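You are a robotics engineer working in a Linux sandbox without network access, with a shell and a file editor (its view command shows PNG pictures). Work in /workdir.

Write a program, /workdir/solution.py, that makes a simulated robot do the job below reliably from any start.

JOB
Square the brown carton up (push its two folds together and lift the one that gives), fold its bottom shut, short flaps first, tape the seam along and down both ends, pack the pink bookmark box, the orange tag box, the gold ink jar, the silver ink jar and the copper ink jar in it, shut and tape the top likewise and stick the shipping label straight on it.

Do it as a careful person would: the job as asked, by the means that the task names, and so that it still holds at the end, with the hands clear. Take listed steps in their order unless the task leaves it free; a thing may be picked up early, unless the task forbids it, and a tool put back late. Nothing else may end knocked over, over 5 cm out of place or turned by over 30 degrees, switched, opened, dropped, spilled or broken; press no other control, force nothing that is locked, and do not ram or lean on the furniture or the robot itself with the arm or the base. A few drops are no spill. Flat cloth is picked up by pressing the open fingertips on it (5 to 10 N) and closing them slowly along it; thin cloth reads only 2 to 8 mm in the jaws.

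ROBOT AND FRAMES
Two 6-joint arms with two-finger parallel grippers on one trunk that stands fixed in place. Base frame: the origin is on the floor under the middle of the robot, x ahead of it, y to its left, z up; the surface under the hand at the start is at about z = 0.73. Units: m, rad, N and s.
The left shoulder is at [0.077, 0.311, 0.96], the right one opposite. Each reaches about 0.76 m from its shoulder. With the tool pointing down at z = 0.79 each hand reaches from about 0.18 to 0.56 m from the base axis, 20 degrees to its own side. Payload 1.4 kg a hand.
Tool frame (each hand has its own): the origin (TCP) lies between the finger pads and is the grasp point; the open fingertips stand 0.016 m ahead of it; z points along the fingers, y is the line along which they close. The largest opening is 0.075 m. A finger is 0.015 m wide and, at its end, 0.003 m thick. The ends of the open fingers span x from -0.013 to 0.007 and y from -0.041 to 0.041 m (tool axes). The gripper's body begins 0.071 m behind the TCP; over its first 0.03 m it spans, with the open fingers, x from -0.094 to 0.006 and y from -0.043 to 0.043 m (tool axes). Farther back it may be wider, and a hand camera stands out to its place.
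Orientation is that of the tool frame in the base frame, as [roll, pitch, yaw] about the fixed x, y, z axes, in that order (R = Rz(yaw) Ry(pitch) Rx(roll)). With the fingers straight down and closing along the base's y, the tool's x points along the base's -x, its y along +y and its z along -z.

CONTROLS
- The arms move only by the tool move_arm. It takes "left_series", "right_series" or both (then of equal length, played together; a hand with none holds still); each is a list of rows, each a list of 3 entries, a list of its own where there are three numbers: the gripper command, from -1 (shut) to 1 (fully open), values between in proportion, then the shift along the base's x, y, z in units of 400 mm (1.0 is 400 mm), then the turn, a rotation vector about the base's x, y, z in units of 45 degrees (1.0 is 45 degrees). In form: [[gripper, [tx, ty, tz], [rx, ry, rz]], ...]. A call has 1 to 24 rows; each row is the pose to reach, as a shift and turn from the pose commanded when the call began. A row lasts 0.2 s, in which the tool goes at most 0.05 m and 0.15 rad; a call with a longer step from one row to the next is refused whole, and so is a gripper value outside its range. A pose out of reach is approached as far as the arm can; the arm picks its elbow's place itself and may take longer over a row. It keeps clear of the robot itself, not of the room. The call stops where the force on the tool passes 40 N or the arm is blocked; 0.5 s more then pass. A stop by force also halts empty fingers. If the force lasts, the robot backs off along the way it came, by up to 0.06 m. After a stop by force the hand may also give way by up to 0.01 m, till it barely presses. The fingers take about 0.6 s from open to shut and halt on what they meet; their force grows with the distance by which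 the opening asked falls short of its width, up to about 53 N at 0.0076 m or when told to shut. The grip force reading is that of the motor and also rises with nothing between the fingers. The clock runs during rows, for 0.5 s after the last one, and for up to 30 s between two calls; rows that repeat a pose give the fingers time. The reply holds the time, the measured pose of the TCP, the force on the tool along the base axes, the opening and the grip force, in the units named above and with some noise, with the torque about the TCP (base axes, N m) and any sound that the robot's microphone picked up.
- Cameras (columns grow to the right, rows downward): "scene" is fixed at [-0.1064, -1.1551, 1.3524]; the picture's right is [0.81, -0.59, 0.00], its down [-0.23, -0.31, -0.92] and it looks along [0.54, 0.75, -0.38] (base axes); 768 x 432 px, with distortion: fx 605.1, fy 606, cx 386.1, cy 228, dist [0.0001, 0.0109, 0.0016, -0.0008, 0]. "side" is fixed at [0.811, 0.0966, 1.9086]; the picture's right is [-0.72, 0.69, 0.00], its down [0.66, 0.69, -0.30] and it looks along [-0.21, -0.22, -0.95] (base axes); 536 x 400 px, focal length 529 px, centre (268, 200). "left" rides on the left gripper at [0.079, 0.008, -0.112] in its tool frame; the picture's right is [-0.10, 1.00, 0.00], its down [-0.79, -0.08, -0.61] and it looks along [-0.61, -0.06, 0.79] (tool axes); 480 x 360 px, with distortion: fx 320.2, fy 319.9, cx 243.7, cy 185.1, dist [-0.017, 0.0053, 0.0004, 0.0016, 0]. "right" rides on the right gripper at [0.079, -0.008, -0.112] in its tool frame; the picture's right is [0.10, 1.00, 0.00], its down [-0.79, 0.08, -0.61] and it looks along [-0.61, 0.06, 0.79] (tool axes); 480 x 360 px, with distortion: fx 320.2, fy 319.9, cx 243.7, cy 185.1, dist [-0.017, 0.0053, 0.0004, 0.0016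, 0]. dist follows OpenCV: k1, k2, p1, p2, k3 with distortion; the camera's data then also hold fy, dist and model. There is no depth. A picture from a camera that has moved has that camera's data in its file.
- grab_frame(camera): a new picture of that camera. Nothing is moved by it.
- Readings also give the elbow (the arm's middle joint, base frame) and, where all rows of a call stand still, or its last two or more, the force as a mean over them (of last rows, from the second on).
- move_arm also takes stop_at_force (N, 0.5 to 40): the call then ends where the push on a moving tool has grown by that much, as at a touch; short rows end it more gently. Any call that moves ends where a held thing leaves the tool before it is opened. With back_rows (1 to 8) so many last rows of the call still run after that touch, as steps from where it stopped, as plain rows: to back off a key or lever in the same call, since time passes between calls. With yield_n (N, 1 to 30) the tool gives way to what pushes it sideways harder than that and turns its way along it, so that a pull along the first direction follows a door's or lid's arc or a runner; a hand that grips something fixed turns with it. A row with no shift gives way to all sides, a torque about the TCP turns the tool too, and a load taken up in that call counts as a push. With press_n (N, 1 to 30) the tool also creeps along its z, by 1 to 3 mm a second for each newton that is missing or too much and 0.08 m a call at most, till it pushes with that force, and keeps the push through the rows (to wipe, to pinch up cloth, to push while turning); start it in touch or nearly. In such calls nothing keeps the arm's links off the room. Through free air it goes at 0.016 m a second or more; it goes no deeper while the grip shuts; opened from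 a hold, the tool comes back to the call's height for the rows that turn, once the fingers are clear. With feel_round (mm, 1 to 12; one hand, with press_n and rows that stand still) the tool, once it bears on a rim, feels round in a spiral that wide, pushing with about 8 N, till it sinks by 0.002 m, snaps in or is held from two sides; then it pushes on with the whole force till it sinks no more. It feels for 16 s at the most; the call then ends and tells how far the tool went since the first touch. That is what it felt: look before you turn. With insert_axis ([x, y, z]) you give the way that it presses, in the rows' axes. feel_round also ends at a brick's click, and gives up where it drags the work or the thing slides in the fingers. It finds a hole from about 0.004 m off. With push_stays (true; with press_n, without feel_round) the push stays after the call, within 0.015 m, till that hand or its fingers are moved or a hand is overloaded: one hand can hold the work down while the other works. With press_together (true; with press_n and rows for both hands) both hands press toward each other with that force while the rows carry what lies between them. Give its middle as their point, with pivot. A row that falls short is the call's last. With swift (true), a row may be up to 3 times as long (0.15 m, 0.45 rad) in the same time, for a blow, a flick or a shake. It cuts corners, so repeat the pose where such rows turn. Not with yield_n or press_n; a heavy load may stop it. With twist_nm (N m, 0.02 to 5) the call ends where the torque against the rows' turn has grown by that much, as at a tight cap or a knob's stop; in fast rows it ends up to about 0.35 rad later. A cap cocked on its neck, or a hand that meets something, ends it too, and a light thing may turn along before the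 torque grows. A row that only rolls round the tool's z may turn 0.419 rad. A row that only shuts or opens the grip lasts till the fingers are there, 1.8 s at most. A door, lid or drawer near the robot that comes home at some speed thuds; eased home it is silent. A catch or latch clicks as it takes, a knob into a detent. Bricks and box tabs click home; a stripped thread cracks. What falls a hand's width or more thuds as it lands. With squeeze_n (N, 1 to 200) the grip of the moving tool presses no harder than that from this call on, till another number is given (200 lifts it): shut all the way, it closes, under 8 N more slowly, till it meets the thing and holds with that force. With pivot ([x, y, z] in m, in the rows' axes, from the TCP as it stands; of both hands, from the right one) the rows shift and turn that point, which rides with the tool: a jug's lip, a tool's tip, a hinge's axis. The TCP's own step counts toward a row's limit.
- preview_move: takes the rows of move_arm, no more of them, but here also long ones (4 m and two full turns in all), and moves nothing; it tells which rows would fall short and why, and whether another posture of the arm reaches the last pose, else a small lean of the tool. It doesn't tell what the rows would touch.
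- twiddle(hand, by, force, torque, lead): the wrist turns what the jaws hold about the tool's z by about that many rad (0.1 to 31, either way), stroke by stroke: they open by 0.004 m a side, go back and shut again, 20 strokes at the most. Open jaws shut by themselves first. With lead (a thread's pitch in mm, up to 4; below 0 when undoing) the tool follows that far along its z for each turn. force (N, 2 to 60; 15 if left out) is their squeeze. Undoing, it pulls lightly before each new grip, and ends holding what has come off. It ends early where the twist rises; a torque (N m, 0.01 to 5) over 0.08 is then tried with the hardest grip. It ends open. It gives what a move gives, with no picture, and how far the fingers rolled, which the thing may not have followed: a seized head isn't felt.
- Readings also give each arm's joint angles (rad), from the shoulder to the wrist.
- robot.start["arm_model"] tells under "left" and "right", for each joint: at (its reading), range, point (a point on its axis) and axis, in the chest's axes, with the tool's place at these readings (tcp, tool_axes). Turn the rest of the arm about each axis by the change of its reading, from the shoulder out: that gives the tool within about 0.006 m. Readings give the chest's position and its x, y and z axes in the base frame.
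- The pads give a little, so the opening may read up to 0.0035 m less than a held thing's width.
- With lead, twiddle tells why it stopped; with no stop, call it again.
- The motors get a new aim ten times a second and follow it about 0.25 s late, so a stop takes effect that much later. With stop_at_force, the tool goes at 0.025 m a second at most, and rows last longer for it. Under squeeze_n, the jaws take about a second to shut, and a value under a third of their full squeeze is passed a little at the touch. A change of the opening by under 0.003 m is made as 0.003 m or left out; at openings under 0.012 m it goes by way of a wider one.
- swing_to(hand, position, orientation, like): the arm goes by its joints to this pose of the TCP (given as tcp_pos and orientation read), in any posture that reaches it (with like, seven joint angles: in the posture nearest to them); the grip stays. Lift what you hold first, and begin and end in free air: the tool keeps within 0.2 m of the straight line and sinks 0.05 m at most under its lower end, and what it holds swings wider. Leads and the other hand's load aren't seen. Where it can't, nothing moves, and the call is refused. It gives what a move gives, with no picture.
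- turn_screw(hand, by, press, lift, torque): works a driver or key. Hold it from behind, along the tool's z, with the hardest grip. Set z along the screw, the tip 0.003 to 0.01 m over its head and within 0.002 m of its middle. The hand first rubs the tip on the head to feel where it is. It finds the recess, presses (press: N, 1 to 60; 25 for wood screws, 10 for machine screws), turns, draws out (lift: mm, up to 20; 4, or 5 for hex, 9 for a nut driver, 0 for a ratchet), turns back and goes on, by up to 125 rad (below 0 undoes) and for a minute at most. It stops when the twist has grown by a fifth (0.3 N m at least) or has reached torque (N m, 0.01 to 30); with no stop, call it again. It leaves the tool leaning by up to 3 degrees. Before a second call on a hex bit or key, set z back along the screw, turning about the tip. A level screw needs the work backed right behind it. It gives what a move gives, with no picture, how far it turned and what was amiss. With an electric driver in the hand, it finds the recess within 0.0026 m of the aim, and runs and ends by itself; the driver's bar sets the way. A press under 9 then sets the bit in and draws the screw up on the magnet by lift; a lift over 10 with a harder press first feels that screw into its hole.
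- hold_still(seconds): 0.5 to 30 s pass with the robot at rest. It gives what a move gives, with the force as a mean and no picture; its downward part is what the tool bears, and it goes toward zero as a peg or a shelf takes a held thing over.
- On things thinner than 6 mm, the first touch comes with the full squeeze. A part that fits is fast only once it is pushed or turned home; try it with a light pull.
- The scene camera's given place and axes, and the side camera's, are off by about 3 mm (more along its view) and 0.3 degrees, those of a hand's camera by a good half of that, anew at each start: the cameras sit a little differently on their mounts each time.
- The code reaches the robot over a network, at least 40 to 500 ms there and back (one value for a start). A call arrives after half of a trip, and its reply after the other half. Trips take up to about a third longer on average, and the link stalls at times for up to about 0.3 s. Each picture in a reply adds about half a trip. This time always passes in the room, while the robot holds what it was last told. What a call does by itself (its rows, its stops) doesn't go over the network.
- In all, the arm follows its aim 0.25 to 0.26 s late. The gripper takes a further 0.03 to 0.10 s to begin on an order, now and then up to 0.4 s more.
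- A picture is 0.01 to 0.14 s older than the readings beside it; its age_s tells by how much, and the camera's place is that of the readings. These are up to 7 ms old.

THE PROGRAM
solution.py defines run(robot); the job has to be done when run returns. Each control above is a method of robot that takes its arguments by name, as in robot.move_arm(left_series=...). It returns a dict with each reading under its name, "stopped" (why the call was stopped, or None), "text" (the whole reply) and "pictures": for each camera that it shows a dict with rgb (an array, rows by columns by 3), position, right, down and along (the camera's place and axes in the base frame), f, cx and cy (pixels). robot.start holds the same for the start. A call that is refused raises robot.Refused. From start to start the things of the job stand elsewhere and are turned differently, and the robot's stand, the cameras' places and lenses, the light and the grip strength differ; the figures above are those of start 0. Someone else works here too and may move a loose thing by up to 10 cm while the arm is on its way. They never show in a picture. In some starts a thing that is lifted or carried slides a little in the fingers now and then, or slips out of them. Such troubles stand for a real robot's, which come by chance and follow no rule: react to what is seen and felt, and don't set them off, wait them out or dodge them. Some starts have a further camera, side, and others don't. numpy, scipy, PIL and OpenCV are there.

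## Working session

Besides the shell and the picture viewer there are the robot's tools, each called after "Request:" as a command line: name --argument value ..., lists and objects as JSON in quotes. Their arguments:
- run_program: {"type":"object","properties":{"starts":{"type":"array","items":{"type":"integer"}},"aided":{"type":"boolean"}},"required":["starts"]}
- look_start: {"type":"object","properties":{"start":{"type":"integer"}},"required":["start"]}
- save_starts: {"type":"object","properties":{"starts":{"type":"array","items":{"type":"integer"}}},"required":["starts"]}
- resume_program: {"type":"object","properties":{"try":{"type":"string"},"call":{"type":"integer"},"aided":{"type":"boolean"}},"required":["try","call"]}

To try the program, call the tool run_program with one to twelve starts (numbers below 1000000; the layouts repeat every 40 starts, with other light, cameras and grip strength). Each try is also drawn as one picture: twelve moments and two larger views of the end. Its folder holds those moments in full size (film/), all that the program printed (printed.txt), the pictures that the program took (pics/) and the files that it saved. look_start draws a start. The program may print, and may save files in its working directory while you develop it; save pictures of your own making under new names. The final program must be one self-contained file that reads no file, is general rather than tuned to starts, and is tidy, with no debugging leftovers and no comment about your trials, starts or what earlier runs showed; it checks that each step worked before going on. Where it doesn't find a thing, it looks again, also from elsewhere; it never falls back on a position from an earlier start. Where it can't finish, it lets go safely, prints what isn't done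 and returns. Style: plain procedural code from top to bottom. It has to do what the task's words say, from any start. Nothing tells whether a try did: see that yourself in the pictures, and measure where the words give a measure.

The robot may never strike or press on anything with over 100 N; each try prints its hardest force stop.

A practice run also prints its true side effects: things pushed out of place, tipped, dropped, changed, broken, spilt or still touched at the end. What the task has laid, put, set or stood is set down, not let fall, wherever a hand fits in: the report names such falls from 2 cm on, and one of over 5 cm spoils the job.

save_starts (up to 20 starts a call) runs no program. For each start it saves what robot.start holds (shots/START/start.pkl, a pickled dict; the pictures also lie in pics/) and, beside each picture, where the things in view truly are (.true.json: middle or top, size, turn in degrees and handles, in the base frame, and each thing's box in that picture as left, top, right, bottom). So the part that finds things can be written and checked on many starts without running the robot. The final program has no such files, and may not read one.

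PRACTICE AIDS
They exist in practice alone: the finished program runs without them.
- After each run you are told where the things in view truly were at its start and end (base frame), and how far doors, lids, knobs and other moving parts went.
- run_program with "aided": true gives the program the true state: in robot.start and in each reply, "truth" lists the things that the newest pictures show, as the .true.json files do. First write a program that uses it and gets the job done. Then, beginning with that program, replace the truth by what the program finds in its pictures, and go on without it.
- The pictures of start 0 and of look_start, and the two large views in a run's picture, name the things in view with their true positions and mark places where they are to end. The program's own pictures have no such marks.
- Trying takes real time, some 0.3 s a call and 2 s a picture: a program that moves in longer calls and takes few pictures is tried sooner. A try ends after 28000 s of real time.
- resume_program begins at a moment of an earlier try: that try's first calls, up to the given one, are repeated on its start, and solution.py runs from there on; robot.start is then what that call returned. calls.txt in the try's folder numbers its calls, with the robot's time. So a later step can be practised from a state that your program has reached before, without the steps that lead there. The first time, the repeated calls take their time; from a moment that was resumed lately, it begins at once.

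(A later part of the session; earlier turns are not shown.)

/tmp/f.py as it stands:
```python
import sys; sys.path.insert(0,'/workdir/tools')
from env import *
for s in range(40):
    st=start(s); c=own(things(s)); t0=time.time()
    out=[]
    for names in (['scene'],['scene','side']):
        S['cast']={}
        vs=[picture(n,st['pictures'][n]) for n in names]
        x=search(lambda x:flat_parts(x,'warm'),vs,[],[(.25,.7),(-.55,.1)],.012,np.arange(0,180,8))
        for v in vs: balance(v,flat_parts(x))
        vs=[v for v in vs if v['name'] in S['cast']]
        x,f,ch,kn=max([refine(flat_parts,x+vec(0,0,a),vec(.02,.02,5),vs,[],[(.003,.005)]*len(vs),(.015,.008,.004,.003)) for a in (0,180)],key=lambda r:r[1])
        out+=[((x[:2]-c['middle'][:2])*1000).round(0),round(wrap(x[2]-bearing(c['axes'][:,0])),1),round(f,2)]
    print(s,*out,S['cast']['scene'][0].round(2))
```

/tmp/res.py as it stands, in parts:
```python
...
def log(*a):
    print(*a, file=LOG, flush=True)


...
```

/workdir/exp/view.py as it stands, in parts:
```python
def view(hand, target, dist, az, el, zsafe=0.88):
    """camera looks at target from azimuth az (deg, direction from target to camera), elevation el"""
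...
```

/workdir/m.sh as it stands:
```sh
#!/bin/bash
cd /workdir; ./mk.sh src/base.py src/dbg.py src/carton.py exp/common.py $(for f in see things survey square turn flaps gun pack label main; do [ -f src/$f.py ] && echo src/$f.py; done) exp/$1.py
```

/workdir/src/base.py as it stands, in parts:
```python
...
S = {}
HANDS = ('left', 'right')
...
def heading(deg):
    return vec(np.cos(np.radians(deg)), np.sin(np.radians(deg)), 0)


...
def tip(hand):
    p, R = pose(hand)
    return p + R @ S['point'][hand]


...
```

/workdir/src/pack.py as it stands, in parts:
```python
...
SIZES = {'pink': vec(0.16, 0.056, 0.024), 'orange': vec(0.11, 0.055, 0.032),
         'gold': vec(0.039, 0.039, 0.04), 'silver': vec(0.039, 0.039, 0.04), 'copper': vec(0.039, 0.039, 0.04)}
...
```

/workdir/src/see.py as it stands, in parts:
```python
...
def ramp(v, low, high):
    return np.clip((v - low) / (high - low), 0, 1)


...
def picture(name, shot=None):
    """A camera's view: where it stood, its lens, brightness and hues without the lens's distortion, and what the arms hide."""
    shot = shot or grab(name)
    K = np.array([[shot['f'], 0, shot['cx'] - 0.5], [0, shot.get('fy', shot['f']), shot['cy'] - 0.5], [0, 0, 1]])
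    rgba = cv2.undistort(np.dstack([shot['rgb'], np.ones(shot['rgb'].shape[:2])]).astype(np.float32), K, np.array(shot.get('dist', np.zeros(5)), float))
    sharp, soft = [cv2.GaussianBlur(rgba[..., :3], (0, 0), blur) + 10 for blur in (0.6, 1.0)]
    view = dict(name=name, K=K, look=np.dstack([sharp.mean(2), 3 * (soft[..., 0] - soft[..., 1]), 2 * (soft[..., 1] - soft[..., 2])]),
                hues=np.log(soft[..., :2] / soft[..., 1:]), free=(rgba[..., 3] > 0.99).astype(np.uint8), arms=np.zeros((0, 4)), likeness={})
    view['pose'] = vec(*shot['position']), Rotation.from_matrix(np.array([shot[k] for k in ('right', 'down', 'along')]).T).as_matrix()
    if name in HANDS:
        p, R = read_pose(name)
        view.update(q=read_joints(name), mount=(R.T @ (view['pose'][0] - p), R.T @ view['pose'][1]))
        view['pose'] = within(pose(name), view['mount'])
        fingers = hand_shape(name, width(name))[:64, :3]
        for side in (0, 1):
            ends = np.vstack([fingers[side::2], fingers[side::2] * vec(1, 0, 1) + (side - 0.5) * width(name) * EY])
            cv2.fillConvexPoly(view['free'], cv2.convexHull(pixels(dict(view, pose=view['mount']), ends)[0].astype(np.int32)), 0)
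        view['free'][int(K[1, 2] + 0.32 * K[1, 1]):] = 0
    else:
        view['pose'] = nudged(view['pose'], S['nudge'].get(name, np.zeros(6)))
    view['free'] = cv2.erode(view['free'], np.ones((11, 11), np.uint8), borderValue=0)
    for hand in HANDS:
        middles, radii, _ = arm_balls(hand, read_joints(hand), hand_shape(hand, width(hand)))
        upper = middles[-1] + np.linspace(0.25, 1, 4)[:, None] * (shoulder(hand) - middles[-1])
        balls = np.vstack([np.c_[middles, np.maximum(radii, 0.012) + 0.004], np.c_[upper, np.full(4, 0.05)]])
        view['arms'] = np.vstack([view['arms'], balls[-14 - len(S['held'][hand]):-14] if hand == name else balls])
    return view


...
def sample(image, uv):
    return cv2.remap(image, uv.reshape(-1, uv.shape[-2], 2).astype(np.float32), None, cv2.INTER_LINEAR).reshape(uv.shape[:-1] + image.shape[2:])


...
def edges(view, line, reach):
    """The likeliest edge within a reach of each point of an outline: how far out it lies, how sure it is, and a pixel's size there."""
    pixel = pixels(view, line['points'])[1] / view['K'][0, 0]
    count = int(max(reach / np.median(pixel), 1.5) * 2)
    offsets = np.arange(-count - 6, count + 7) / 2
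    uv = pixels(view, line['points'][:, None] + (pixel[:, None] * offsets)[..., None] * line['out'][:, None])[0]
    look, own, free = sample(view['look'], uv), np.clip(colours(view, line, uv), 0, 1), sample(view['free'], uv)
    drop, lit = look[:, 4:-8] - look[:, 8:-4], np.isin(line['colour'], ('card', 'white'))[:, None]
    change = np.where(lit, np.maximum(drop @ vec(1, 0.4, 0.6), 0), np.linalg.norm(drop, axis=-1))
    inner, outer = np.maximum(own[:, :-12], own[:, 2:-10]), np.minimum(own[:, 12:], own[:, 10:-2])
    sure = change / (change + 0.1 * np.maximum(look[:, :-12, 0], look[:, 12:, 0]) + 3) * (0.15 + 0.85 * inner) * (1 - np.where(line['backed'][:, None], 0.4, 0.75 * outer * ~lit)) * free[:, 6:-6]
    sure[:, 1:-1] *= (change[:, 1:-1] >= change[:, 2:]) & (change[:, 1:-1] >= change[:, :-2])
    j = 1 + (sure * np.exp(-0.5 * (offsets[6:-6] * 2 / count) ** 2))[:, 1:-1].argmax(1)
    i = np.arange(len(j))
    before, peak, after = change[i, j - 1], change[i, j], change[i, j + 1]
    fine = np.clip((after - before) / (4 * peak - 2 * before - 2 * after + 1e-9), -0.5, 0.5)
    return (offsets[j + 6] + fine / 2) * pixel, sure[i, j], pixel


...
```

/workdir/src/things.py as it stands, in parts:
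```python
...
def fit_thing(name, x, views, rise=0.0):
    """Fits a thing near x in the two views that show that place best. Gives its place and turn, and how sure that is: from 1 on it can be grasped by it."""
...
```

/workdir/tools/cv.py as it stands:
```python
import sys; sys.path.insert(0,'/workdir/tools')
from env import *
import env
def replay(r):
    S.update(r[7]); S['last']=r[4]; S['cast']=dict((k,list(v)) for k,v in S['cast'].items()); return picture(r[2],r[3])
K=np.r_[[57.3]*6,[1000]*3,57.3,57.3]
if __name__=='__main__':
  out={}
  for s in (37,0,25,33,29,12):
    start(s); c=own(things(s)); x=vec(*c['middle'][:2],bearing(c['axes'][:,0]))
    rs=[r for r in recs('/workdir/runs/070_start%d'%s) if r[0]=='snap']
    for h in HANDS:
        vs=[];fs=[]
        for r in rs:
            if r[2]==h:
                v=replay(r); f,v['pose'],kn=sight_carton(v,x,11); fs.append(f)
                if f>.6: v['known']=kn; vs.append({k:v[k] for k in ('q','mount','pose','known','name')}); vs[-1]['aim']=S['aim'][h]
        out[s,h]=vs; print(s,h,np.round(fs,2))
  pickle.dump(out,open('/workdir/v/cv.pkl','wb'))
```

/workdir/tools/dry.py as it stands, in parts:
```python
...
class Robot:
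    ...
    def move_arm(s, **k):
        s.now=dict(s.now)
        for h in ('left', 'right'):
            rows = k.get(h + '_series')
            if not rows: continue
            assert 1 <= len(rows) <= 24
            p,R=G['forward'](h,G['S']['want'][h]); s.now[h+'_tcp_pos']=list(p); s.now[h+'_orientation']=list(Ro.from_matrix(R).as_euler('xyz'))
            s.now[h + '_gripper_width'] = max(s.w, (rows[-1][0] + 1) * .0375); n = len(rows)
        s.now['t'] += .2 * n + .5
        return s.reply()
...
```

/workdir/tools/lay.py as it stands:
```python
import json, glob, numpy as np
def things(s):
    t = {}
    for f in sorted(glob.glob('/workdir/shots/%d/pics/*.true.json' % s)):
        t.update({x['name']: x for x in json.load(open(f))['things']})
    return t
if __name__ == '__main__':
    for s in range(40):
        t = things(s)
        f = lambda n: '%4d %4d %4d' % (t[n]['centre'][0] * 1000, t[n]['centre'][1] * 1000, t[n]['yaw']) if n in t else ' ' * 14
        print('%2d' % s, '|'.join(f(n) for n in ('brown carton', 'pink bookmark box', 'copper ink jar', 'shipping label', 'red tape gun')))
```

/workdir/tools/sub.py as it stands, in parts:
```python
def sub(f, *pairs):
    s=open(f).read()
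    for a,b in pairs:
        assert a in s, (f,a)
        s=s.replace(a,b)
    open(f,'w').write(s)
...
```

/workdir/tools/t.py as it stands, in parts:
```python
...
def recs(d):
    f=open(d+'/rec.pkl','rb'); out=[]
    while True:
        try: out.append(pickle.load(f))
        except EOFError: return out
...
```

```bash
cd /workdir && cat src/pack.py src/gun.py
```

```text
# ---------------------------------------------------------------- packing

SIZES = {'pink': vec(0.16, 0.056, 0.024), 'orange': vec(0.11, 0.055, 0.032),
         'gold': vec(0.039, 0.039, 0.04), 'silver': vec(0.039, 0.039, 0.04), 'copper': vec(0.039, 0.039, 0.04)}
JARS = ('gold', 'silver', 'copper')
# Where each thing goes: along the seam, across it and above the floor. The near end stays free for its flap to be creased.
BERTHS = {'pink': vec(0.02, 0.039, 0), 'orange': vec(0.05, -0.026, 0),
          'gold': vec(0.078, 0.033, 0.024), 'silver': vec(0.034, 0.033, 0.024), 'copper': vec(0.066, -0.026, 0.032)}
FLOOR = TABLE + 2 * CARD


def item_holds(name, leans, rolls=(0,), offsets=(0,)):
    """Tool poses on a thing, in its own frame; the hand leans toward its camera, which is on the thing's -x side."""
    depth = SIZES[name][2] / 2 - (0.016 if name == 'pink' else 0.019)
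    holds = [tip_at(vec(offset, 0, depth + 0.02 * abs(np.sin(np.radians(roll)))), rot(EX, roll) @ rot(EY, -lean) @ frame(-EZ, -EX))
             for lean in leans for roll in rolls for offset in offsets]
    return np.array([h[0] for h in holds]), np.array([h[1] for h in holds])


def spins(name):
    """The turns about the upright that leave a thing as it is."""
    return np.array([rot(EZ, a) for a in range(0, 360, 15 if name in JARS else 180)])


def lift_costs(hand, name, place, axes, holds):
    """For each hold and each spin, the tool's pose on a thing that stands at a place, and what speaks against it."""
    A = axes @ spins(name)
    p, R = place + np.einsum('sij,hj->hsi', A, holds[0]), A[None] @ holds[1][:, None]
    flat, opening = (p.reshape(-1, 3), R.reshape(-1, 3, 3)), min(SIZES[name][1] + 0.022, 0.075)
    cost = sum(pose_costs(hand, flat[0] + rise * EZ, flat[1], obstacles(name)[1:], None, opening) for rise in (0.003, 0.06))
    cost = cost + 300 * np.maximum(TABLE + 0.035 - (flat[0] + flat[1] @ vec(0.079, 0, -0.115))[:, 2], 0)
    return p, R, cost.reshape(p.shape[:2])


def shaft(c):
    """The open carton's walls and flaps as thick blocks, with the axes along and across its seam."""
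    along = seam(c, 1)[1]
    A, high = np.stack([along, cross(EZ, along), EZ], 1), (TALL + FLAP) / 2
    middle = c['middle'] * vec(1, 1, 0) + (TABLE + high) * EZ
    return A, [box(middle + side * (half + 0.1) * A[:, i], A, np.r_[np.roll([0.1, 0.3], i), high]) for i, half in enumerate((LONG / 2, WIDE / 2)) for side in (-1, 1)]


def berth_ways(name, holds):
    """For each hold, the easiest way out of the carton from the thing's berth: its cost and the tool's poses."""
    c = S['carton']
    A, walls = shaft(c)
    size, best = SIZES[name], [(np.inf, None)] * len(holds[0])
    foot = c['middle'] * vec(1, 1, 0) + FLOOR * EZ + A @ BERTHS[name]
    shape, packed = hand_shape('right', size[1] + 0.004)[16:], [S['things'][n][0] for n in SIZES if n != name and n in S['things']]
    rises = np.linspace(0, FLOOR + TALL + FLAP + 0.008 - foot[2], 12)
    for roll, yaw in [(roll * np.sign(BERTHS[name][1]), yaw) for roll in (5, 10, 15, 20, 25) for yaw in ((-8, 0, 8) if name in JARS else (0,))]:
        B = A @ rot(EX, roll) @ rot(EZ, yaw)
        middle = foot + (np.abs(B[2]) @ size / 2) * EZ - np.sin(np.radians(roll)) * size[2] / 2 * A[:, 1]
        for slant, lean in ((0, 0), (0.3, 0), (0, 12)):
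            turn = np.array([rot(cross(foot - shoulder('right'), EZ), np.interp(rise, [0.075, 0.18], [0, lean])) @ B for rise in rises])
            R = turn[:, None] @ holds[1]
            p = middle + holds[0] @ turn.swapaxes(1, 2) + rises[:, None, None] * (EZ * (1 - slant) + slant * R[0, :, :, 2] / R[0, :, 2:, 2])
            q = joints('right', p, R)
            middles, radii, _ = arm_balls('right', q, shape)
            clear = (np.minimum(gaps(middles, walls + obstacles('carton', *SIZES)), gaps(middles, packed + walls[:1]) + 0.012) - radii).min((0, 2))
            cost = (np.maximum(0.016 - clear, 0) / 0.004) ** 2 + (np.maximum(0.2 - slack(q).min(0), 0) / 0.1) ** 2 + (roll / 25) ** 2 + lean / 50
            cost[slack(q).min(0) < 0.04] = np.inf
            best = [min(old, (cost[i], list(zip(p[:, i], R[:, i]))), key=lambda b: b[0]) for i, old in enumerate(best)]
    return best


def packing_holds(name):
    return item_holds(name, range(-6, 49, 3)) if name in JARS else item_holds(name, range(0, 41, 4), offsets=(-0.015, 0, 0.015))


def surface(place, axes, size):
    """The height of what a thing would stand on there, or None if it is not all on the table or all in the tray."""
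    feet = place + np.array([[x, y, 0] for x in (-0.5, 0, 0.5) for y in (-0.5, 0.5)]) * size @ axes.T
    middle, tray, half = S['things']['tray'][0]
    inside = (half[:2] - np.abs((feet - middle) @ tray)[:, :2]).min(1)
    if inside.min() > 0.016:
        return TABLE + 0.004
    if inside.max() < -0.01 and feet[:, 0].min() > S['edge'] + 0.008:
        return TABLE


def relay_plan(hand, name, goodness):
    """Where a hand had best put a thing for the right one to pack it: cost, the tool's poses at both places, and the thing's new place and turn."""
    place, axes, half = S['things'][name][0]
    if name in JARS:
        holds = item_holds(name, range(0, 55, 9))
    else:
        holds = item_holds(name, range(-30, 51, 10), (-14, -7, 0, 7, 14) if name == 'orange' else (-6, 0, 6), (0,) if name == 'orange' else (-0.025, 0, 0.025))
    p, R, take = lift_costs(hand, name, place, axes, holds)
    take += (4 * (holds[1][:, 2, 1] / 0.24) ** 2 + 30 * np.abs((holds[0] + holds[1] @ TIP)[:, 0]))[:, None]
    if take.min() > 40:
        return np.inf, hand, None, None, None
    others, spots = [b for n, boxes in S['things'].items() if n not in (name, 'tray') for b in boxes], []
    for x in np.arange(0.27, 0.56, 0.02):
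        for y in np.arange(-0.12, 0.16, 0.02):
            for yaw in (0,) if name in JARS else range(-30, 91, 15):
                A = rot(EZ, yaw)
                z = surface(vec(x, y, 0), A, 2 * half)
                if z and gaps(vec(x, y, z + half[2]) + np.linspace(-1, 1, 5)[:, None] * (half[0] - half[1]) * A[:, 0], others).min() > half[1] + 0.018:
                    reach = [np.linalg.norm((vec(x, y, 0) - shoulder(h))[:2]) for h in HANDS]
                    spots.append((max((reach[0] - 0.03) * (hand == 'left'), reach[1], 0.4) + 0.0003 * abs(yaw - 20), vec(x, y, z + half[2]), A))
    best, spots = (np.inf, hand, None, None, None), sorted(spots, key=lambda s: s[0])
    for _, spot, A in spots[:60:5 if name in JARS else 2]:
        p2, R2, put = lift_costs(hand, name, spot, A, holds)
        i = (take.min(1) + put.min(1)).argmin()
        cost = take[i].min() + put[i].min() + (lift_costs('right', name, spot, A, packing_holds(name))[2].min(1) + goodness).min()
        if cost < best[0]:
            best = cost, hand, (p[i, take[i].argmin()], R[i, take[i].argmin()]), (p2[i, put[i].argmin()], R2[i, put[i].argmin()]), vec(*spot[:2], bearing(A[:, 0]))
    return best


def pick(hand, name, at):
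    """Takes a thing up with the tool at this pose."""
    open_to(hand, min(SIZES[name][1] + 0.022, 0.075))
    travel(hand, shifted(at, 0.05 * EZ))
    settle(hand, tries=2)
    off = recheck(name, hand)
    must(off, 'the %s was moved' % TITLES[name])
    at, (place, axes, half) = within(off, at), S['things'][name][0]
    go(hand, shifted(at, 0.022 * EZ), step=0.015, rest=0)
    go(hand, at, step=0.006)
    settle(hand, tries=1)
    must(abs(grip(hand, 0, rows=5, squeeze_n=25) - SIZES[name][1] + 0.001) < 0.005, 'the fingers missed the %s' % TITLES[name])
    del S['things'][name]
    line = place + np.linspace(-1, 1, 5)[:, None] * (half[0] - half[1]) * axes[:, 0]
    S['held'][hand] = np.c_[(line - at[0]) @ at[1], np.full(5, half[2])]
    S['load'][hand], S['taken'][hand] = vec(0, 0, 0.016, 0.8), (name, at)
    must(go(hand, shifted(at, 0.06 * EZ), step=0.015), 'the %s slipped from the fingers' % TITLES[name])


def release(hand, name, at, opening):
    S['load'][hand] = np.zeros(4)
    go(hand, shifted(at, -0.002 * EZ), step=0.004)
    must(width(hand) > SIZES[name][1] - 0.01, 'the %s slipped from the fingers' % TITLES[name])
    grip(hand, SIZES[name][1] + opening)
    let_off(hand)


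def pack(name):
    """Puts a thing into the carton with the right hand; where that cannot take it well, it is brought nearer first."""
    if name not in S['things']:
        seek(name, [picture(camera) for camera in S['fixed']])
    view_carton()
    holds = packing_holds(name)
    ways = berth_ways(name, holds)
    goodness = np.array([w[0] for w in ways])
    p, R, cost = lift_costs('right', name, *S['things'][name][0][:2], holds)
    if (cost.min(1) + goodness).min() > goodness.min() + 1.5:
        total, hand, take, put, spot = min((relay_plan(hand, name, goodness) for hand in HANDS), key=lambda relay: relay[0])
        log('relay', hand[0] + name, 'cost %.1f' % (total - goodness.min()), spot)
        if total < (cost.min(1) + goodness).min() + 2:
            park('right')
            pick(hand, name, take)
            travel(hand, shifted(put, 0.05 * EZ))
            go(hand, shifted(put, 0.012 * EZ), step=0.015)
            settle(hand, tries=1)
            release(hand, name, put, 0.02)
            go(hand, shifted(put, 0.05 * EZ), step=0.02)
            note(name, spot)
            park('left')
            p, R, cost = lift_costs('right', name, *S['things'][name][0][:2], holds)
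    i, j = np.unravel_index((cost + goodness[:, None]).argmin(), cost.shape)
    way = ways[i][1]
    log('pack', name, 'cost %.1f %.1f' % (cost[i, j], goodness[i]))
    must(cost[i, j] + goodness[i] < 60, 'the %s is out of reach' % TITLES[name])
    pick('right', name, (p[i, j], R[i, j]))
    travel('right', way[-1])
    settle('right', tries=2)
    go('right', *way[-2:5:-1], step=0.015)
    settle('right', tries=1)
    go('right', *way[5:0:-1], step=0.012)
    release('right', name, way[0], 0.009)
    go('right', *way[1:], step=0.012)
    S['packed'].append(name)
    A = shaft(S['carton'])[0]
    note(name, vec(*(S['carton']['middle'] + A @ BERTHS[name])[:2], bearing(A[:, 0])), FLOOR - TABLE + BERTHS[name][2])
    t = truth().get(NAMES[name])
    log('packed', name, t and ((1000 * (t['centre'] - S['carton']['middle']) @ A).round(0), t['centre'][2], t['tilt'], wrap(t['yaw'] - bearing(A[:, 0]), 180)))


# ---------------------------------------------------------------- the tape gun

ROLLER, ROLLER_RADIUS = vec(0.104, -0.051, 0), 0.012
GUN_BALLS = np.array([[0, 0, 0, 0.056], [0.104, -0.051, 0.013, 0.014], [0.104, -0.051, -0.013, 0.014], [0.08, -0.035, 0, 0.024]]
                     + [[x, -0.025, 0, 0.018] for x in (-0.125, -0.15, -0.175)])


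def lying_gun(x):
    """The gun's frame: the roll's middle, x along the handle to the nose, z along the roll's axis."""
    return placed(x, TABLE + 0.029)


def gun_hold(side, slant, spot=-0.08):
    """The tool's pose on the handle, in the gun's frame; its camera is toward the nose where side is 1."""
    R = rot(EY, -slant) @ frame(-EZ, side * EX)
    return tip_at(vec(spot, -0.025, -0.016), R)


def gun_at(roller, toward, lean):
    """The gun in use: its handle leans from upright by lean, toward the wall where the tape begins."""
    G = rot(cross(toward, EZ), lean) @ np.stack([-EZ, toward, cross(toward, EZ)], 1)
    return roller - G @ ROLLER, G


def beyond(outer, inner):
    """The frame in which inner is the pose that outer is in the base frame."""
    R = outer[1] @ inner[1].T
    return outer[0] - R @ inner[0], R


def grasp_gun(hold):
    """Takes the gun by its handle and lifts it a little."""
    for k in range(4):
        must(k < 3, 'the tape gun keeps moving')
        open_to('right', 0.05)
        travel('right', shifted(within(lying_gun(S['at']['gun']), hold), 0.055 * EZ))
        settle('right', tries=1)
        if recheck('gun', 'right'):
            break
    start = within(lying_gun(S['at']['gun']), hold)
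    go('right', shifted(start, 0.015 * EZ), step=0.02)
    go('right', start, step=0.005)
    settle('right', tries=1)
    must(0.015 < grip('right', 0, rows=5, squeeze_n=200) < 0.028, 'the fingers missed the tape gun')
    S['hold'], S['taken']['right'] = beyond((np.zeros(3), np.eye(3)), hold), ('gun', start)
    S['held']['right'] = np.c_[S['hold'][0] + GUN_BALLS[:, :3] @ S['hold'][1].T, GUN_BALLS[:, 3]]
    S['load']['right'] = np.r_[S['hold'][0] + S['hold'][1] @ vec(-0.01, -0.015, 0), 4.5]
    S['things'].pop('gun')
    must(go('right', shifted(start, 0.04 * EZ), step=0.015), 'the tape gun slipped from the fingers')


def drop_gun(x):
    """Lays the gun down at a place and turn."""
    end = beyond(lying_gun(x), S['hold'])
    travel('right', shifted(end, 0.04 * EZ))
    go('right', shifted(end, 0.012 * EZ), step=0.02)
    S['load']['right'] = np.zeros(4)
    go('right', end, step=0.004)
    grip('right', 0.05)
    let_off('right')
    go('right', shifted(end, 0.055 * EZ))
    note('gun', x)


def shift_gun(x):
    """Brings the gun to a place and turn, unless it lies about there."""
    for _ in range(3):
        if np.linalg.norm((S['at']['gun'] - x)[:2]) < 0.02 and abs(wrap(S['at']['gun'][2] - x[2])) < 8:
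            return
        holds = [(abs(slant - 22) / 30, gun_hold(side, slant)) for side in (-1, 1) for slant in (0, 12, 22, 32)]
        way, cost = easiest('right', [(extra, [shifted(within(lying_gun(at), hold), rise * EZ) + (hold,) for at in (S['at']['gun'], x) for rise in (0.005, 0.055)])
                                      for extra, hold in holds], obstacles('gun')[1:], 0.05)
        log('shift gun', 'cost %.1f' % cost, way[0][2][1][:, 0].round(2))
        grasp_gun(way[0][2])
        drop_gun(x)
        recheck('gun', 'right')
    raise Trouble('the tape gun does not come to lie where it should')


def gun_rest():
    """Where the gun lies between its uses, so that it can be taken the right way round for taping."""
    return vec(max(0.45, S['edge'] + 0.08), min(-0.56, bench()[0][1] - 0.31), 45)


def roller_to(place, lean, force, **kw):
    along = seam(S['carton'], 0)[1]
    if not go('right', beyond(gun_at(place, along, lean), S['hold']) + (force,), **kw):
        raise Trouble('the tape gun was stopped')
    return tip('right') - place


def roll_face(start, ahead, into, stations, edge=1.0, fall=0.0):
    """Rolls along a face of the carton through stations of distance, lean and force, following the face where it is felt.
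    From the distance edge on it creeps till the roller sinks round the corner by fall, and gives the start on the next face."""
    level = 0
    for gone, lean, force in stations:
        sunk = roller_to(start + gone * ahead + level * into, lean, force * into, step=0.012) @ into
        log('     off %.0f level %.0f sunk %.0f' % (1000 * gone, 1000 * level, 1000 * sunk), 'miss', (1000 * (tip('right') - start - gone * ahead - level * into) @ shaft(S['carton'])[0]).round(0), 'F', (S['last']['right_wrist_force'] @ shaft(S['carton'])[0]).round(0))
        if gone < edge:
            must(sunk < 0.025, 'the tape gun has left the carton')
            level += np.sign(sunk) * np.clip(abs(sunk) - 0.003, 0, 0.008)
        elif sunk > fall:
            return start + ahead * ((tip('right') - start) @ ahead) + (level + ROLLER_RADIUS) * into
    must(gone < edge, 'the tape gun did not come round the carton\'s edge')
    return start + gone * ahead + level * into


def creep(start, lean, force):
    return [(start + 0.0045 * i, lean, force) for i in range(13)]


def tape(end):
    """One stroke: up the far wall, along the seam and down the near wall, where the tape is torn off."""
    grasp_gun(gun_hold(1, 22))
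    (middle, along), S['heard'] = seam(S['carton'], end), ''
    S['point']['right'] = S['hold'][0] + S['hold'][1] @ ROLLER
    start = middle + (LONG / 2 + CARD + ROLLER_RADIUS) * along - 0.055 * EZ
    travel('right', beyond(gun_at(start + 0.045 * along + 0.06 * EZ, along, 0), S['hold']))
    roller_to(start + 0.03 * along - 0.006 * EZ, -10, 0 * EZ, step=0.02)
    settle('right', tries=1)
    roller_to(start + 0.01 * along - 0.004 * EZ, -10, 0 * EZ, step=0.008, rest=0)
    start = roll_face(start, EZ, -along, [(0.004, -10, 5), (0.019, -10, 5), (0.034, -10, 5)] + creep(0.041, -8, 2.5), 0.04, 0.015)
    start = roll_face(start, -along, -EZ, [(0.01, -3, 5), (0.016, 0, 8), (0.035, 8, 8), (0.07, 10, 8), (0.113, 12, 8)])
    lift_off('left', 0.03 * EZ - 0.01 * along)
    stroke = [beyond(gun_at(middle - s * along + z * EZ, along, lean), S['hold']) for s, z, lean in ((0, 0.012, 12), (0.06, 0.012, 32), (0.12, 0.012, 50), (0.13, -0.06, 54))]
    bear('left', [middle + s * along + 0.055 * cross(EZ, along) for s in (-0.045, -0.03, -0.015)], 16, [joints('right', *pose) for pose in stroke])
    mark('steady')
    start = roll_face(start, -along, -EZ, [(0.03, 23, 8), (0.06, 35, 8), (0.085, 45, 7)] + creep(0.094, 47, 4), 0.096, 0.007)
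    for depth, lean in ((0.009, 50), (0.015, 53), (0.025, 54), (0.037, 54), (0.05, 54)):
        miss = roller_to(start - depth * EZ, lean, 5 * along, step=0.012)
        log('     near', depth, (1000 * miss @ shaft(S['carton'])[0]).round(0), 'F', (S['last']['right_wrist_force'] @ shaft(S['carton'])[0]).round(0))
    start = start - depth * EZ
    roller_to(start - 0.004 * along, 54, 0 * EZ, rest=0)
    roller_to(start - 0.05 * along + 0.015 * EZ, 54, 0 * EZ, step=0.008)
    go('right', shifted(goal('right'), 0.09 * EZ))
    lift_off('left')
    S['point']['right'] = TIP
    log('heard', S['heard'].replace('None', ''))
    park('left')
    drop_gun(gun_rest())


def tape_shows(view, at, across):
    """Whether a strip as wide as the tape stands out by its hue near a place on the carton; None where the view does not show that place."""
    points = at + np.arange(-24, 25)[:, None] * 0.002 * across
    hue = np.where(in_sight(view, points, []), sample(view['hues'], pixels(view, points[None])[0])[0].sum(1), np.nan)
    rises = np.array([[np.mean(hue[m + side * np.arange(5, 10)] - hue[m + side * np.arange(14, 19)]) for side in (-1, 1)] for m in range(18, 31)])
    return np.abs(rises).min(1).max() > 0.18 if np.isfinite(rises).all() else None


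def check_tape(end):
    """Looks at both ends of the carton, each with the nearer hand."""
    (middle, along), views = seam(S['carton'], end), []
    across = cross(EZ, along)
    for hand, out in (('right', along), ('left', -along)):
        S['grip'][hand] = -1
        aim_camera(hand, middle + LONG / 2 * out - 0.02 * EZ, -out - 0.8 * EZ, 0.27)
        views.append(picture(hand))
        park(hand)
        wall = [tape_shows(views[-1], middle + (LONG / 2 + CARD) * out - depth * EZ, across) for depth in (0.018, 0.032)]
        log('  tape wall', hand, wall)
        must(False not in wall, 'the tape does not run down both ends')
    top = [tape_shows(view, middle + s * along, across) for view in views for s in np.linspace(-0.09, 0.09, 7)]
    log('  tape top', top)
    must(top.count(True) >= top.count(False), 'the tape does not cover the seam')


def seal(end):
    """Folds the end that is up shut and tapes it."""
    flaps = range(4 * end, 4 * end + 4)
    if S['carton']['flaps'][flaps].max() < 25:
        shift_gun(gun_rest())
    else:
        view_carton(flaps)
    stand(end, 1.2)
    fold_flaps(end)
    mark('shut')
    tape(end)
    view_carton()
    check_tape(end)
```

```bash
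cd /workdir && cat tools/ot.py tools/sub.py && ./m.sh full && cd tools && python3 ot.py 082_start128:464:orange 082_start106:190:gun; cd ..; ls runs | tail -30; nproc
```

```text
"""ot.py RUN:n:name ... : a thing as noted, drawn on snaps"""
import os
from cv import *
ims=[]
for a in sys.argv[1:]:
    run,n,name=a.split(':'); n=int(n)
    for r in recs('/workdir/runs/'+run):
        if r[0]=='snap' and r[1]==n:
            v=replay(r); im=draw(v,thing_parts(name,S['at'][name]),known(name),scale=2); cv2.putText(im,'%d %s'%(r[1],r[2]),(5,25),0,.8,(255,255,255),2); ims.append(im); break
mosaic(ims,int(os.environ.get('C',2)),int(os.environ.get('W',640)))
def sub(f, *pairs):
    s=open(f).read()
    for a,b in pairs:
        assert a in s, (f,a)
        s=s.replace(a,b)
    open(f,'w').write(s)
def cut(f, a, b, new):
    s=open(f).read(); i=s.index(a); j=s.index(b,i+1) if b else len(s)
    open(f,'w').write(s[:i]+new+s[j:])
070_start37
071_start57
071_start77
072_start44
072_start77
073_start77
074_start77
075_start77
076_start77
077_start77
078_start77
079_start77
080_start43
080_start48
080_start52
080_start57
081_start66
081_start71
081_start83
081_start88
082_start106
082_start111
082_start123
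082_start128
083_start123
084_start123
085_start123
086_start123
087_start123
088_start123
2
```

View /workdir/v/a.png

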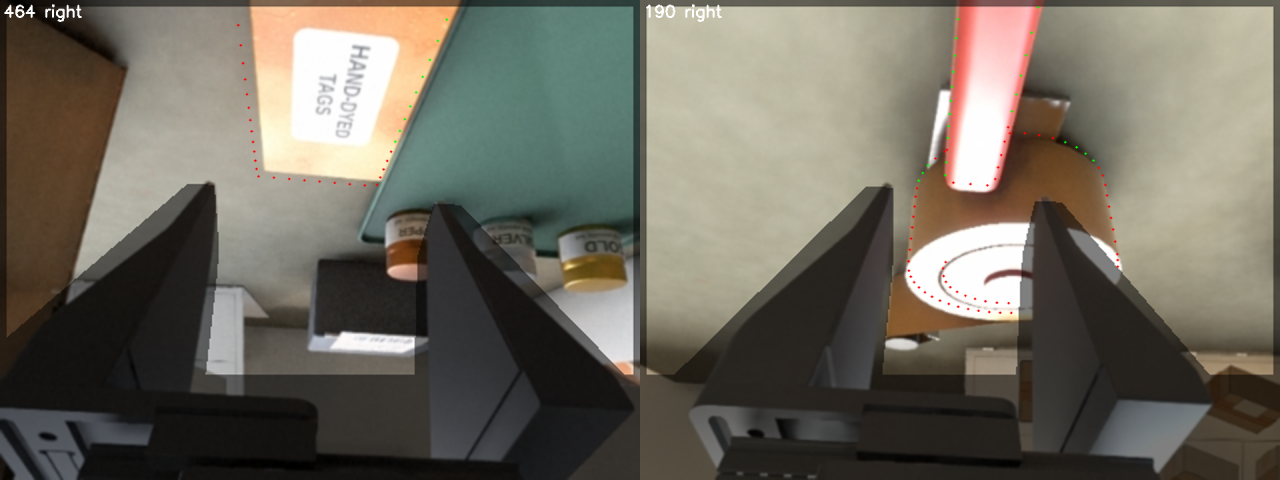

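```bash
cd /workdir && cat tools/cv.py; grep -n "fit \(orange\|gun\)" runs/082_start128/log.txt | tail -12; grep -n "fit gun" runs/082_start106/log.txt | tail -12
```

```text
import sys; sys.path.insert(0,'/workdir/tools')
from env import *
import env
def replay(r):
    S.update(r[7]); S['last']=r[4]; S['cast']=dict((k,list(v)) for k,v in S['cast'].items()); return picture(r[2],r[3])
K=np.r_[[57.3]*6,[1000]*3,57.3,57.3]
if __name__=='__main__':
  out={}
  for s in (37,0,25,33,29,12):
    start(s); c=own(things(s)); x=vec(*c['middle'][:2],bearing(c['axes'][:,0]))
    rs=[r for r in recs('/workdir/runs/070_start%d'%s) if r[0]=='snap']
    for h in HANDS:
        vs=[];fs=[]
        for r in rs:
            if r[2]==h:
                v=replay(r); f,v['pose'],kn=sight_carton(v,x,11); fs.append(f)
                if f>.6: v['known']=kn; vs.append({k:v[k] for k in ('q','mount','pose','known','name')}); vs[-1]['aim']=S['aim'][h]
        out[s,h]=vs; print(s,h,np.round(fs,2))
  pickle.dump(out,open('/workdir/v/cv.pkl','wb'))
719:  fit orange [ 0.3614 -0.0058 89.5434] found 0.27 doubt 3.3 [('left', 814)] ERR -34 -26 90
720:  fit orange [  0.3869   0.022  179.5897] found 0.59 doubt 2.2 [('left', 812), ('right', 584)] ERR -8 2 -0
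743:  fit orange [ 0.3881  0.0201 -0.8393] found 0.34 doubt 6.8 [('right', 599)] ERR -7 0 -1
744:  fit orange [  0.4205  -0.0965 151.3163] found 0.57 doubt 15.9 [('right', 195)] ERR 25 -117 -29
745:  fit orange [ 0.3148  0.0202 -0.4017] found 0.15 doubt 12.5 [('right', 0)] ERR -80 0 -0
746:  fit orange [ 0.3541  0.0205 -0.7089] found 0.42 doubt 6.2 [('right', 656)] ERR -41 1 -1
747:  fit orange [ 0.363  -0.0078 90.2124] found 0.19 doubt 4.4 [('right', 466)] ERR -32 -28 -90
748:  fit orange [ 0.556 -0.296 40.   ] found 0.00 doubt 20.0 [('side', 275)] ERR 161 -316 40
749:  fit orange [ 0.5341 -0.3131 61.487 ] found 0.15 doubt 16.6 [('side', 275), ('scene', 150)] ERR 139 -333 61
757:  fit orange [ 0.389   0.0212 -1.9548] found 0.56 doubt 2.2 [('left', 920), ('right', 589)] ERR -6 1 -2
758:  fit orange [  0.3891   0.0212 177.8372] found 0.57 doubt 2.2 [('left', 920), ('right', 589)] ERR -6 1 -2
759:  fit orange [ 0.3617 -0.0067 88.8218] found 0.33 doubt 3.9 [('left', 772)] ERR -33 -27 89
373:  fit gun [ 0.5149 -0.4611 65.7214] found 0.71 doubt 11.6 [('right', 791)] ERR 4 1 65
374:  fit gun [  0.514   -0.4574 100.3871] found 0.65 doubt 9.5 [('right', 900)] ERR 3 5 99
378:  fit gun [ 0.5121 -0.4669  0.1518] found 0.24 doubt 2.5 [('right', 436)] ERR 1 -5 -1
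379:  fit gun [  0.588   -0.5585 321.0405] found 0.18 doubt 3.8 [('right', 115)] ERR 77 -96 -40
380:  fit gun [  0.4827  -0.489  345.1743] found 0.09 doubt 5.3 [('right', 635)] ERR -28 -27 -16
381:  fit gun [  0.581   -0.5426 143.9764] found 0.13 doubt 29.8 [('right', 8)] ERR 70 -80 143
382:  fit gun [ 0.5117 -0.4675 -0.3609] found 0.26 doubt 2.5 [('right', 442)] ERR 1 -5 -1
383:  fit gun [ 0.5161 -0.4601 66.9023] found 0.40 doubt 13.2 [('right', 334), ('side', 318)] ERR 5 2 66
384:  fit gun [  0.5123  -0.4539 134.5696] found 0.43 doubt 7.3 [('side', 324), ('right', 209)] ERR 1 8 134
388:  fit gun [ 0.5104 -0.4662  0.4448] found 0.91 doubt 2.2 [('right', 945)] ERR -0 -4 -1
389:  fit gun [ 0.5149 -0.4604 70.69  ] found 0.68 doubt 10.4 [('right', 786)] ERR 4 2 70
390:  fit gun [  0.514   -0.4572 101.0179] found 0.66 doubt 9.9 [('right', 895)] ERR 3 5 100
```

```bash
cd /workdir && cat > tools/hv.py <<'E'
"""hover views replayed"""
import glob
from cv import *
import env
for d in sorted(glob.glob('/workdir/runs/07[1-9]*')+glob.glob('/workdir/runs/08[0-2]*')+[g for a in sys.argv[1:] for g in glob.glob('/workdir/runs/'+a)]):
    prev=None; k=0
    for r in recs(d):
        if r[0]=='snap' and r[2] in HANDS and r[4][r[2]+'_gripper_width']>0.045 and r[7].get('at') and 'home' in r[7]:
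            v=replay(r); t=tip(r[2])
            if t[2]>0.87: continue
            def mid(n): return S['at'][n][:2]+(heading(S['at'][n][2])[:2]*-0.08 if n=='gun' else 0)
            name=min([n for n in S['at'] if n in SIZES or n=='gun'],key=lambda n:np.linalg.norm(mid(n)-t[:2]))
            if np.linalg.norm(mid(name)-t[:2])>0.05 or name not in S['things']: continue
            k+=1
            if k>7: break
            out=[]
            env.G['log']=lambda *a: out.append(a)
            x,s=fit_thing(name,S['at'][name],[v])
            print(d[-12:],r[1],name,'sure %.2f'%s,out[-1][3],out[-1][4],(1000*(x-S['at'][name])[:2]).round(0),round((x-S['at'][name])[2]))
E
cat tools/env.py | head -30
```

```text
exec(open('/workdir/tools/t.py').read())
for f in ('carton', 'see', 'things', 'survey', 'turn', 'flaps', 'gun', 'pack', 'label'):
    try: exec(open('/workdir/src/%s.py' % f).read())
    except FileNotFoundError: pass
exec(open('/workdir/exp/common.py').read())
log = print
S['fault']={h:np.zeros(11) for h in HANDS}; S['grip']={h:-1 for h in HANDS}; S['held']={h:np.zeros((0,4)) for h in HANDS}; S['things']={}
def scene(dx, dy):
    S['things'] = {}; things37()
    for k in S['things']: S['things'][k] = [(m + vec(dx, dy if k != 'board' else dy, 0), a, h) for m, a, h in S['things'][k]]
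def truth():
    t = S['last'].get('truth') or []
    t = t['things'] if isinstance(t, dict) else t
    return {x['name']: x for x in t}
from lay import things
import time
def start(s):
    st=pickle.load(open('/workdir/shots/%d/start.pkl'%s,'rb'))
    class R: pass
    R.start=st; S.clear(); begin(R); return st
def draw(view, parts, others=(), reach=0.004, rgb=None, scale=1):
    L=view['look']; g=L[...,0]+(L[...,2]/2-L[...,1]/3)/3; im=np.dstack([g-L[...,2]/2,g,g+L[...,1]/3])-10
    im=(255*(np.clip(im,0,255)/255)**.8).astype(np.uint8); im[view['free']==0]//=2
    im=cv2.resize(im,None,fx=scale,fy=scale,interpolation=cv2.INTER_CUBIC)
    if len(parts):
        line=contour(view,parts,others,0.007)
        if len(line['points'])>3:
            miss,sure,pixel=edges(view,line,reach)
            for uv,s,m,p,b in zip(pixels(view,line['points'])[0],sure,miss,pixel,line['backed']):
                cv2.circle(im,tuple(((uv+.5)*scale*16-8).astype(int).tolist()),20,((0,255,0) if not b else (255,255,0)) if s>.25 and abs(m)<2*p+.001 else ((0,0,255) if not b else (255,0,255)),-1,16,4)
```

```bash
cd /workdir && python3 - <<'E'
s=open('tools/hv.py').read()
s=s.replace("env.G['log']=lambda *a: out.append(a)","env.log=lambda *a: out.append(a); env.error=lambda *a:''")
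open('tools/hv.py','w').write(s)
E
cd tools && time OMP_NUM_THREADS=1 python3 hv.py > /tmp/hv0.txt; cat /tmp/hv0.txt
```

```text
/072_start44 119 gun sure 1.22 found 0.49 doubt 2.1 [('right', 440)] [-3. -6.] -1
/072_start44 135 gun sure 1.21 found 0.48 doubt 2.2 [('right', 449)] [-3. -5.] 0
/072_start77 128 gun sure 1.50 found 0.60 doubt 2.0 [('right', 450)] [-1.  0.] 0
/072_start77 145 gun sure 1.54 found 0.62 doubt 2.0 [('right', 463)] [-1.  0.] 0
/073_start77 128 gun sure 1.59 found 0.64 doubt 1.9 [('right', 436)] [-1.  0.] 0
/073_start77 139 gun sure 1.68 found 0.67 doubt 2.0 [('right', 383)] [-0. -5.] 0
/074_start77 128 gun sure 1.59 found 0.64 doubt 2.0 [('right', 436)] [-1.  0.] 0
/074_start77 139 gun sure 1.68 found 0.67 doubt 2.0 [('right', 387)] [ 1. -5.] 0
/074_start77 265 gun sure 2.28 found 0.91 doubt 1.8 [('right', 718)] [ 0. -0.] 0
/075_start77 128 gun sure 1.65 found 0.66 doubt 1.9 [('right', 433)] [-1.  0.] 0
/075_start77 139 gun sure 1.75 found 0.70 doubt 2.0 [('right', 382)] [ 1. -4.] 0
/076_start77 259 gun sure 2.28 found 0.91 doubt 1.7 [('right', 1181)] [1. 2.] 1
/077_start77 357 pink sure 1.86 found 0.84 doubt 2.3 [('right', 587)] [ 3. -2.] 0
/077_start77 378 orange sure 1.88 found 0.85 doubt 1.8 [('left', 1393)] [-2. -4.] 0
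/077_start77 393 orange sure 1.81 found 0.81 doubt 2.4 [('right', 647)] [ 5. -2.] 0
/077_start77 415 gold sure 1.90 found 0.67 doubt 1.9 [('left', 1067)] [-4. -4.] 0
/077_start77 431 gold sure 2.35 found 0.82 doubt 1.9 [('right', 460)] [ 2. -3.] 0
/077_start77 452 silver sure 1.41 found 0.42 doubt 2.5 [('left', 1039)] [-8. -4.] 0
/077_start77 468 silver sure 1.78 found 0.53 doubt 2.5 [('right', 1054)] [ 7. -1.] 0
/078_start77 618 gun sure 2.16 found 0.86 doubt 1.7 [('right', 1166)] [  0. -10.] -2
/078_start77 722 gun sure 1.69 found 0.68 doubt 1.9 [('right', 441)] [ -4. -10.] -2
/078_start77 733 gun sure 1.66 found 0.66 doubt 1.9 [('right', 409)] [-3. -5.] -1
/079_start77 692 gun sure 2.17 found 0.87 doubt 1.7 [('right', 1165)] [-2. -6.] -1
/080_start43 118 gun sure 1.15 found 0.46 doubt 2.2 [('right', 443)] [ 3. -4.] 0
/080_start43 129 gun sure 1.86 found 0.74 doubt 1.9 [('right', 438)] [3. 2.] 0
/080_start43 244 gun sure 2.18 found 0.87 doubt 1.7 [('right', 1186)] [-4.  2.] 0
/080_start57 130 gun sure 1.59 found 0.64 doubt 2.1 [('right', 428)] [2. 1.] 0
/080_start57 141 gun sure 1.73 found 0.69 doubt 1.9 [('right', 429)] [-1.  1.] 0
/080_start57 263 gun sure 2.16 found 0.86 doubt 1.7 [('right', 1162)] [-2. -1.] 0
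/081_start66 150 gun sure 1.16 found 0.47 doubt 2.4 [('right', 439)] [ 6. -0.] 0
/081_start66 161 gun sure 1.50 found 0.60 doubt 2.0 [('right', 389)] [-1. -4.] -2
/081_start66 273 gun sure 2.13 found 0.85 doubt 1.7 [('right', 1164)] [-3. -3.] 1
/081_start66 340 gun sure 2.10 found 0.84 doubt 1.7 [('right', 1172)] [  7. -12.] -3
/081_start71 146 gun sure 1.07 found 0.43 doubt 2.3 [('right', 372)] [-2. -2.] -1
/081_start71 157 gun sure 1.84 found 0.74 doubt 1.8 [('right', 274)] [ 0. -3.] 0
/081_start71 159 gun sure 1.81 found 0.73 doubt 1.8 [('right', 284)] [ 0. -0.] 0
/081_start88 135 gun sure 1.58 found 0.63 doubt 2.0 [('right', 465)] [1. 1.] 0
/081_start88 146 gun sure 1.87 found 0.75 doubt 1.9 [('right', 391)] [-3. -5.] -1
082_start106 163 gun sure 0.65 found 0.26 doubt 2.5 [('right', 433)] [ 3. -2.] 0
082_start106 170 gun sure 0.73 found 0.29 doubt 2.5 [('right', 429)] [ 2. -1.] 0
082_start106 177 gun sure 0.67 found 0.27 doubt 2.5 [('right', 435)] [ 1. -1.] 0
082_start106 190 gun sure 0.69 found 0.27 doubt 2.5 [('right', 430)] [ 1. -1.] -1
082_start106 197 gun sure 0.74 found 0.30 doubt 2.4 [('right', 434)] [ 1. -1.] -1
082_start106 204 gun sure 0.59 found 0.24 doubt 2.5 [('right', 436)] [ 2. -1.] 0
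082_start128 146 gun sure 1.22 found 0.49 doubt 2.2 [('right', 446)] [-3. -3.] 0
082_start128 157 gun sure 1.42 found 0.57 doubt 2.0 [('right', 436)] [-6. -4.] -1
082_start128 278 gun sure 2.24 found 0.89 doubt 1.8 [('right', 1147)] [ 1. -0.] 0
082_start128 407 pink sure 1.89 found 0.85 doubt 2.3 [('left', 1232)] [-2. -5.] 0
082_start128 424 pink sure 1.72 found 0.78 doubt 2.7 [('right', 646)] [-0. -1.] 0
082_start128 448 orange sure 1.86 found 0.84 doubt 2.0 [('left', 1214)] [-2. -5.] 0
082_start128 464 orange sure 0.46 found 0.33 doubt 6.4 [('right', 685)] [-3.  2.] 0
real	0m3.801s
user	0m3.395s
sys	0m0.472s
```

```bash
cd /workdir && python3 - <<'E'
exec(open('tools/sub.py').read())
sub('src/see.py',
("hues=np.log(soft[..., :2] / soft[..., 1:]), free=", "hues=np.log(soft[..., :2] / soft[..., 1:]), glare=ramp(soft[..., 0], 240, 258), free="),
("    inner, outer = np.maximum(own[:, :-12], own[:, 2:-10]), np.minimum(own[:, 12:], own[:, 10:-2])\n",
 "    maybe = np.maximum(own, sample(view['glare'], uv))\n    inner, outer = np.maximum(maybe[:, :-12], maybe[:, 2:-10]), np.minimum(own[:, 12:], own[:, 10:-2])\n"))
E
cd tools && OMP_NUM_THREADS=1 python3 hv.py > /tmp/hv1.txt; paste <(cut -c1-58 /tmp/hv0.txt) <(sed 's/.*sure/sure/' /tmp/hv1.txt) | awk 'NR%2==0 || /start106|464/'; python3 ot.py 082_start128:464:orange 082_start106:190:gun
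```

```text
/072_start44 135 gun sure 1.21 found 0.48 doubt 2.2 [('rig	sure 1.94 found 0.78 doubt 2.0 [('right', 449)] [-1. -4.] 0
/072_start77 145 gun sure 1.54 found 0.62 doubt 2.0 [('rig	sure 1.54 found 0.62 doubt 2.0 [('right', 463)] [-1. -0.] 0
/073_start77 139 gun sure 1.68 found 0.67 doubt 2.0 [('rig	sure 1.68 found 0.67 doubt 2.0 [('right', 383)] [-0. -5.] 0
/074_start77 139 gun sure 1.68 found 0.67 doubt 2.0 [('rig	sure 1.68 found 0.67 doubt 2.0 [('right', 387)] [ 1. -5.] 0
/075_start77 128 gun sure 1.65 found 0.66 doubt 1.9 [('rig	sure 1.65 found 0.66 doubt 1.9 [('right', 433)] [-1.  0.] 0
/076_start77 259 gun sure 2.28 found 0.91 doubt 1.7 [('rig	sure 2.28 found 0.91 doubt 1.7 [('right', 1181)] [1. 2.] 1
/077_start77 378 orange sure 1.88 found 0.85 doubt 1.8 [('	sure 1.88 found 0.85 doubt 1.8 [('left', 1393)] [-2. -4.] 0
/077_start77 415 gold sure 1.90 found 0.67 doubt 1.9 [('le	sure 2.35 found 0.82 doubt 1.9 [('left', 1067)] [-4. -4.] 0
/077_start77 452 silver sure 1.41 found 0.42 doubt 2.5 [('	sure 1.56 found 0.47 doubt 2.6 [('left', 1039)] [-8. -4.] 0
/078_start77 618 gun sure 2.16 found 0.86 doubt 1.7 [('rig	sure 2.16 found 0.86 doubt 1.7 [('right', 1166)] [  0. -10.] -2
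/078_start77 733 gun sure 1.66 found 0.66 doubt 1.9 [('rig	sure 1.66 found 0.66 doubt 1.9 [('right', 409)] [-3. -5.] -1
/080_start43 118 gun sure 1.15 found 0.46 doubt 2.2 [('rig	sure 1.91 found 0.76 doubt 1.9 [('right', 443)] [ 3. -4.] 0
/080_start43 244 gun sure 2.18 found 0.87 doubt 1.7 [('rig	sure 2.18 found 0.87 doubt 1.7 [('right', 1186)] [-4.  2.] 0
/080_start57 141 gun sure 1.73 found 0.69 doubt 1.9 [('rig	sure 2.03 found 0.81 doubt 1.9 [('right', 429)] [-1.  1.] 0
/081_start66 150 gun sure 1.16 found 0.47 doubt 2.4 [('rig	sure 1.79 found 0.72 doubt 2.0 [('right', 439)] [5. 0.] 1
/081_start66 273 gun sure 2.13 found 0.85 doubt 1.7 [('rig	sure 2.16 found 0.87 doubt 1.7 [('right', 1164)] [-3. -3.] 1
/081_start71 146 gun sure 1.07 found 0.43 doubt 2.3 [('rig	sure 1.91 found 0.76 doubt 1.9 [('right', 372)] [-1. -2.] -1
/081_start71 159 gun sure 1.81 found 0.73 doubt 1.8 [('rig	sure 2.09 found 0.84 doubt 1.8 [('right', 284)] [ 0. -0.] 0
/081_start88 146 gun sure 1.87 found 0.75 doubt 1.9 [('rig	sure 1.87 found 0.75 doubt 1.9 [('right', 391)] [-3. -5.] -1
082_start106 163 gun sure 0.65 found 0.26 doubt 2.5 [('rig	sure 1.46 found 0.58 doubt 2.1 [('right', 433)] [-0. -3.] 0
082_start106 170 gun sure 0.73 found 0.29 doubt 2.5 [('rig	sure 1.57 found 0.63 doubt 1.9 [('right', 429)] [-2. -2.] 0
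082_start106 177 gun sure 0.67 found 0.27 doubt 2.5 [('rig	sure 1.51 found 0.60 doubt 1.9 [('right', 435)] [-3. -2.] -1
082_start106 190 gun sure 0.69 found 0.27 doubt 2.5 [('rig	sure 1.56 found 0.62 doubt 2.0 [('right', 430)] [-2. -1.] 0
082_start106 197 gun sure 0.74 found 0.30 doubt 2.4 [('rig	sure 1.56 found 0.62 doubt 1.9 [('right', 434)] [-2. -1.] 0
082_start106 204 gun sure 0.59 found 0.24 doubt 2.5 [('rig	sure 1.59 found 0.64 doubt 1.9 [('right', 436)] [-2. -1.] 0
082_start128 157 gun sure 1.42 found 0.57 doubt 2.0 [('rig	sure 2.05 found 0.82 doubt 1.9 [('right', 436)] [-6. -4.] -1
082_start128 407 pink sure 1.89 found 0.85 doubt 2.3 [('le	sure 1.89 found 0.85 doubt 2.3 [('left', 1232)] [-2. -5.] 0
082_start128 448 orange sure 1.86 found 0.84 doubt 2.0 [('	sure 1.86 found 0.84 doubt 2.0 [('left', 1214)] [-2. -5.] 0
082_start128 464 orange sure 0.46 found 0.33 doubt 6.4 [('	sure 1.80 found 0.81 doubt 2.5 [('right', 685)] [1. 3.] 0
```

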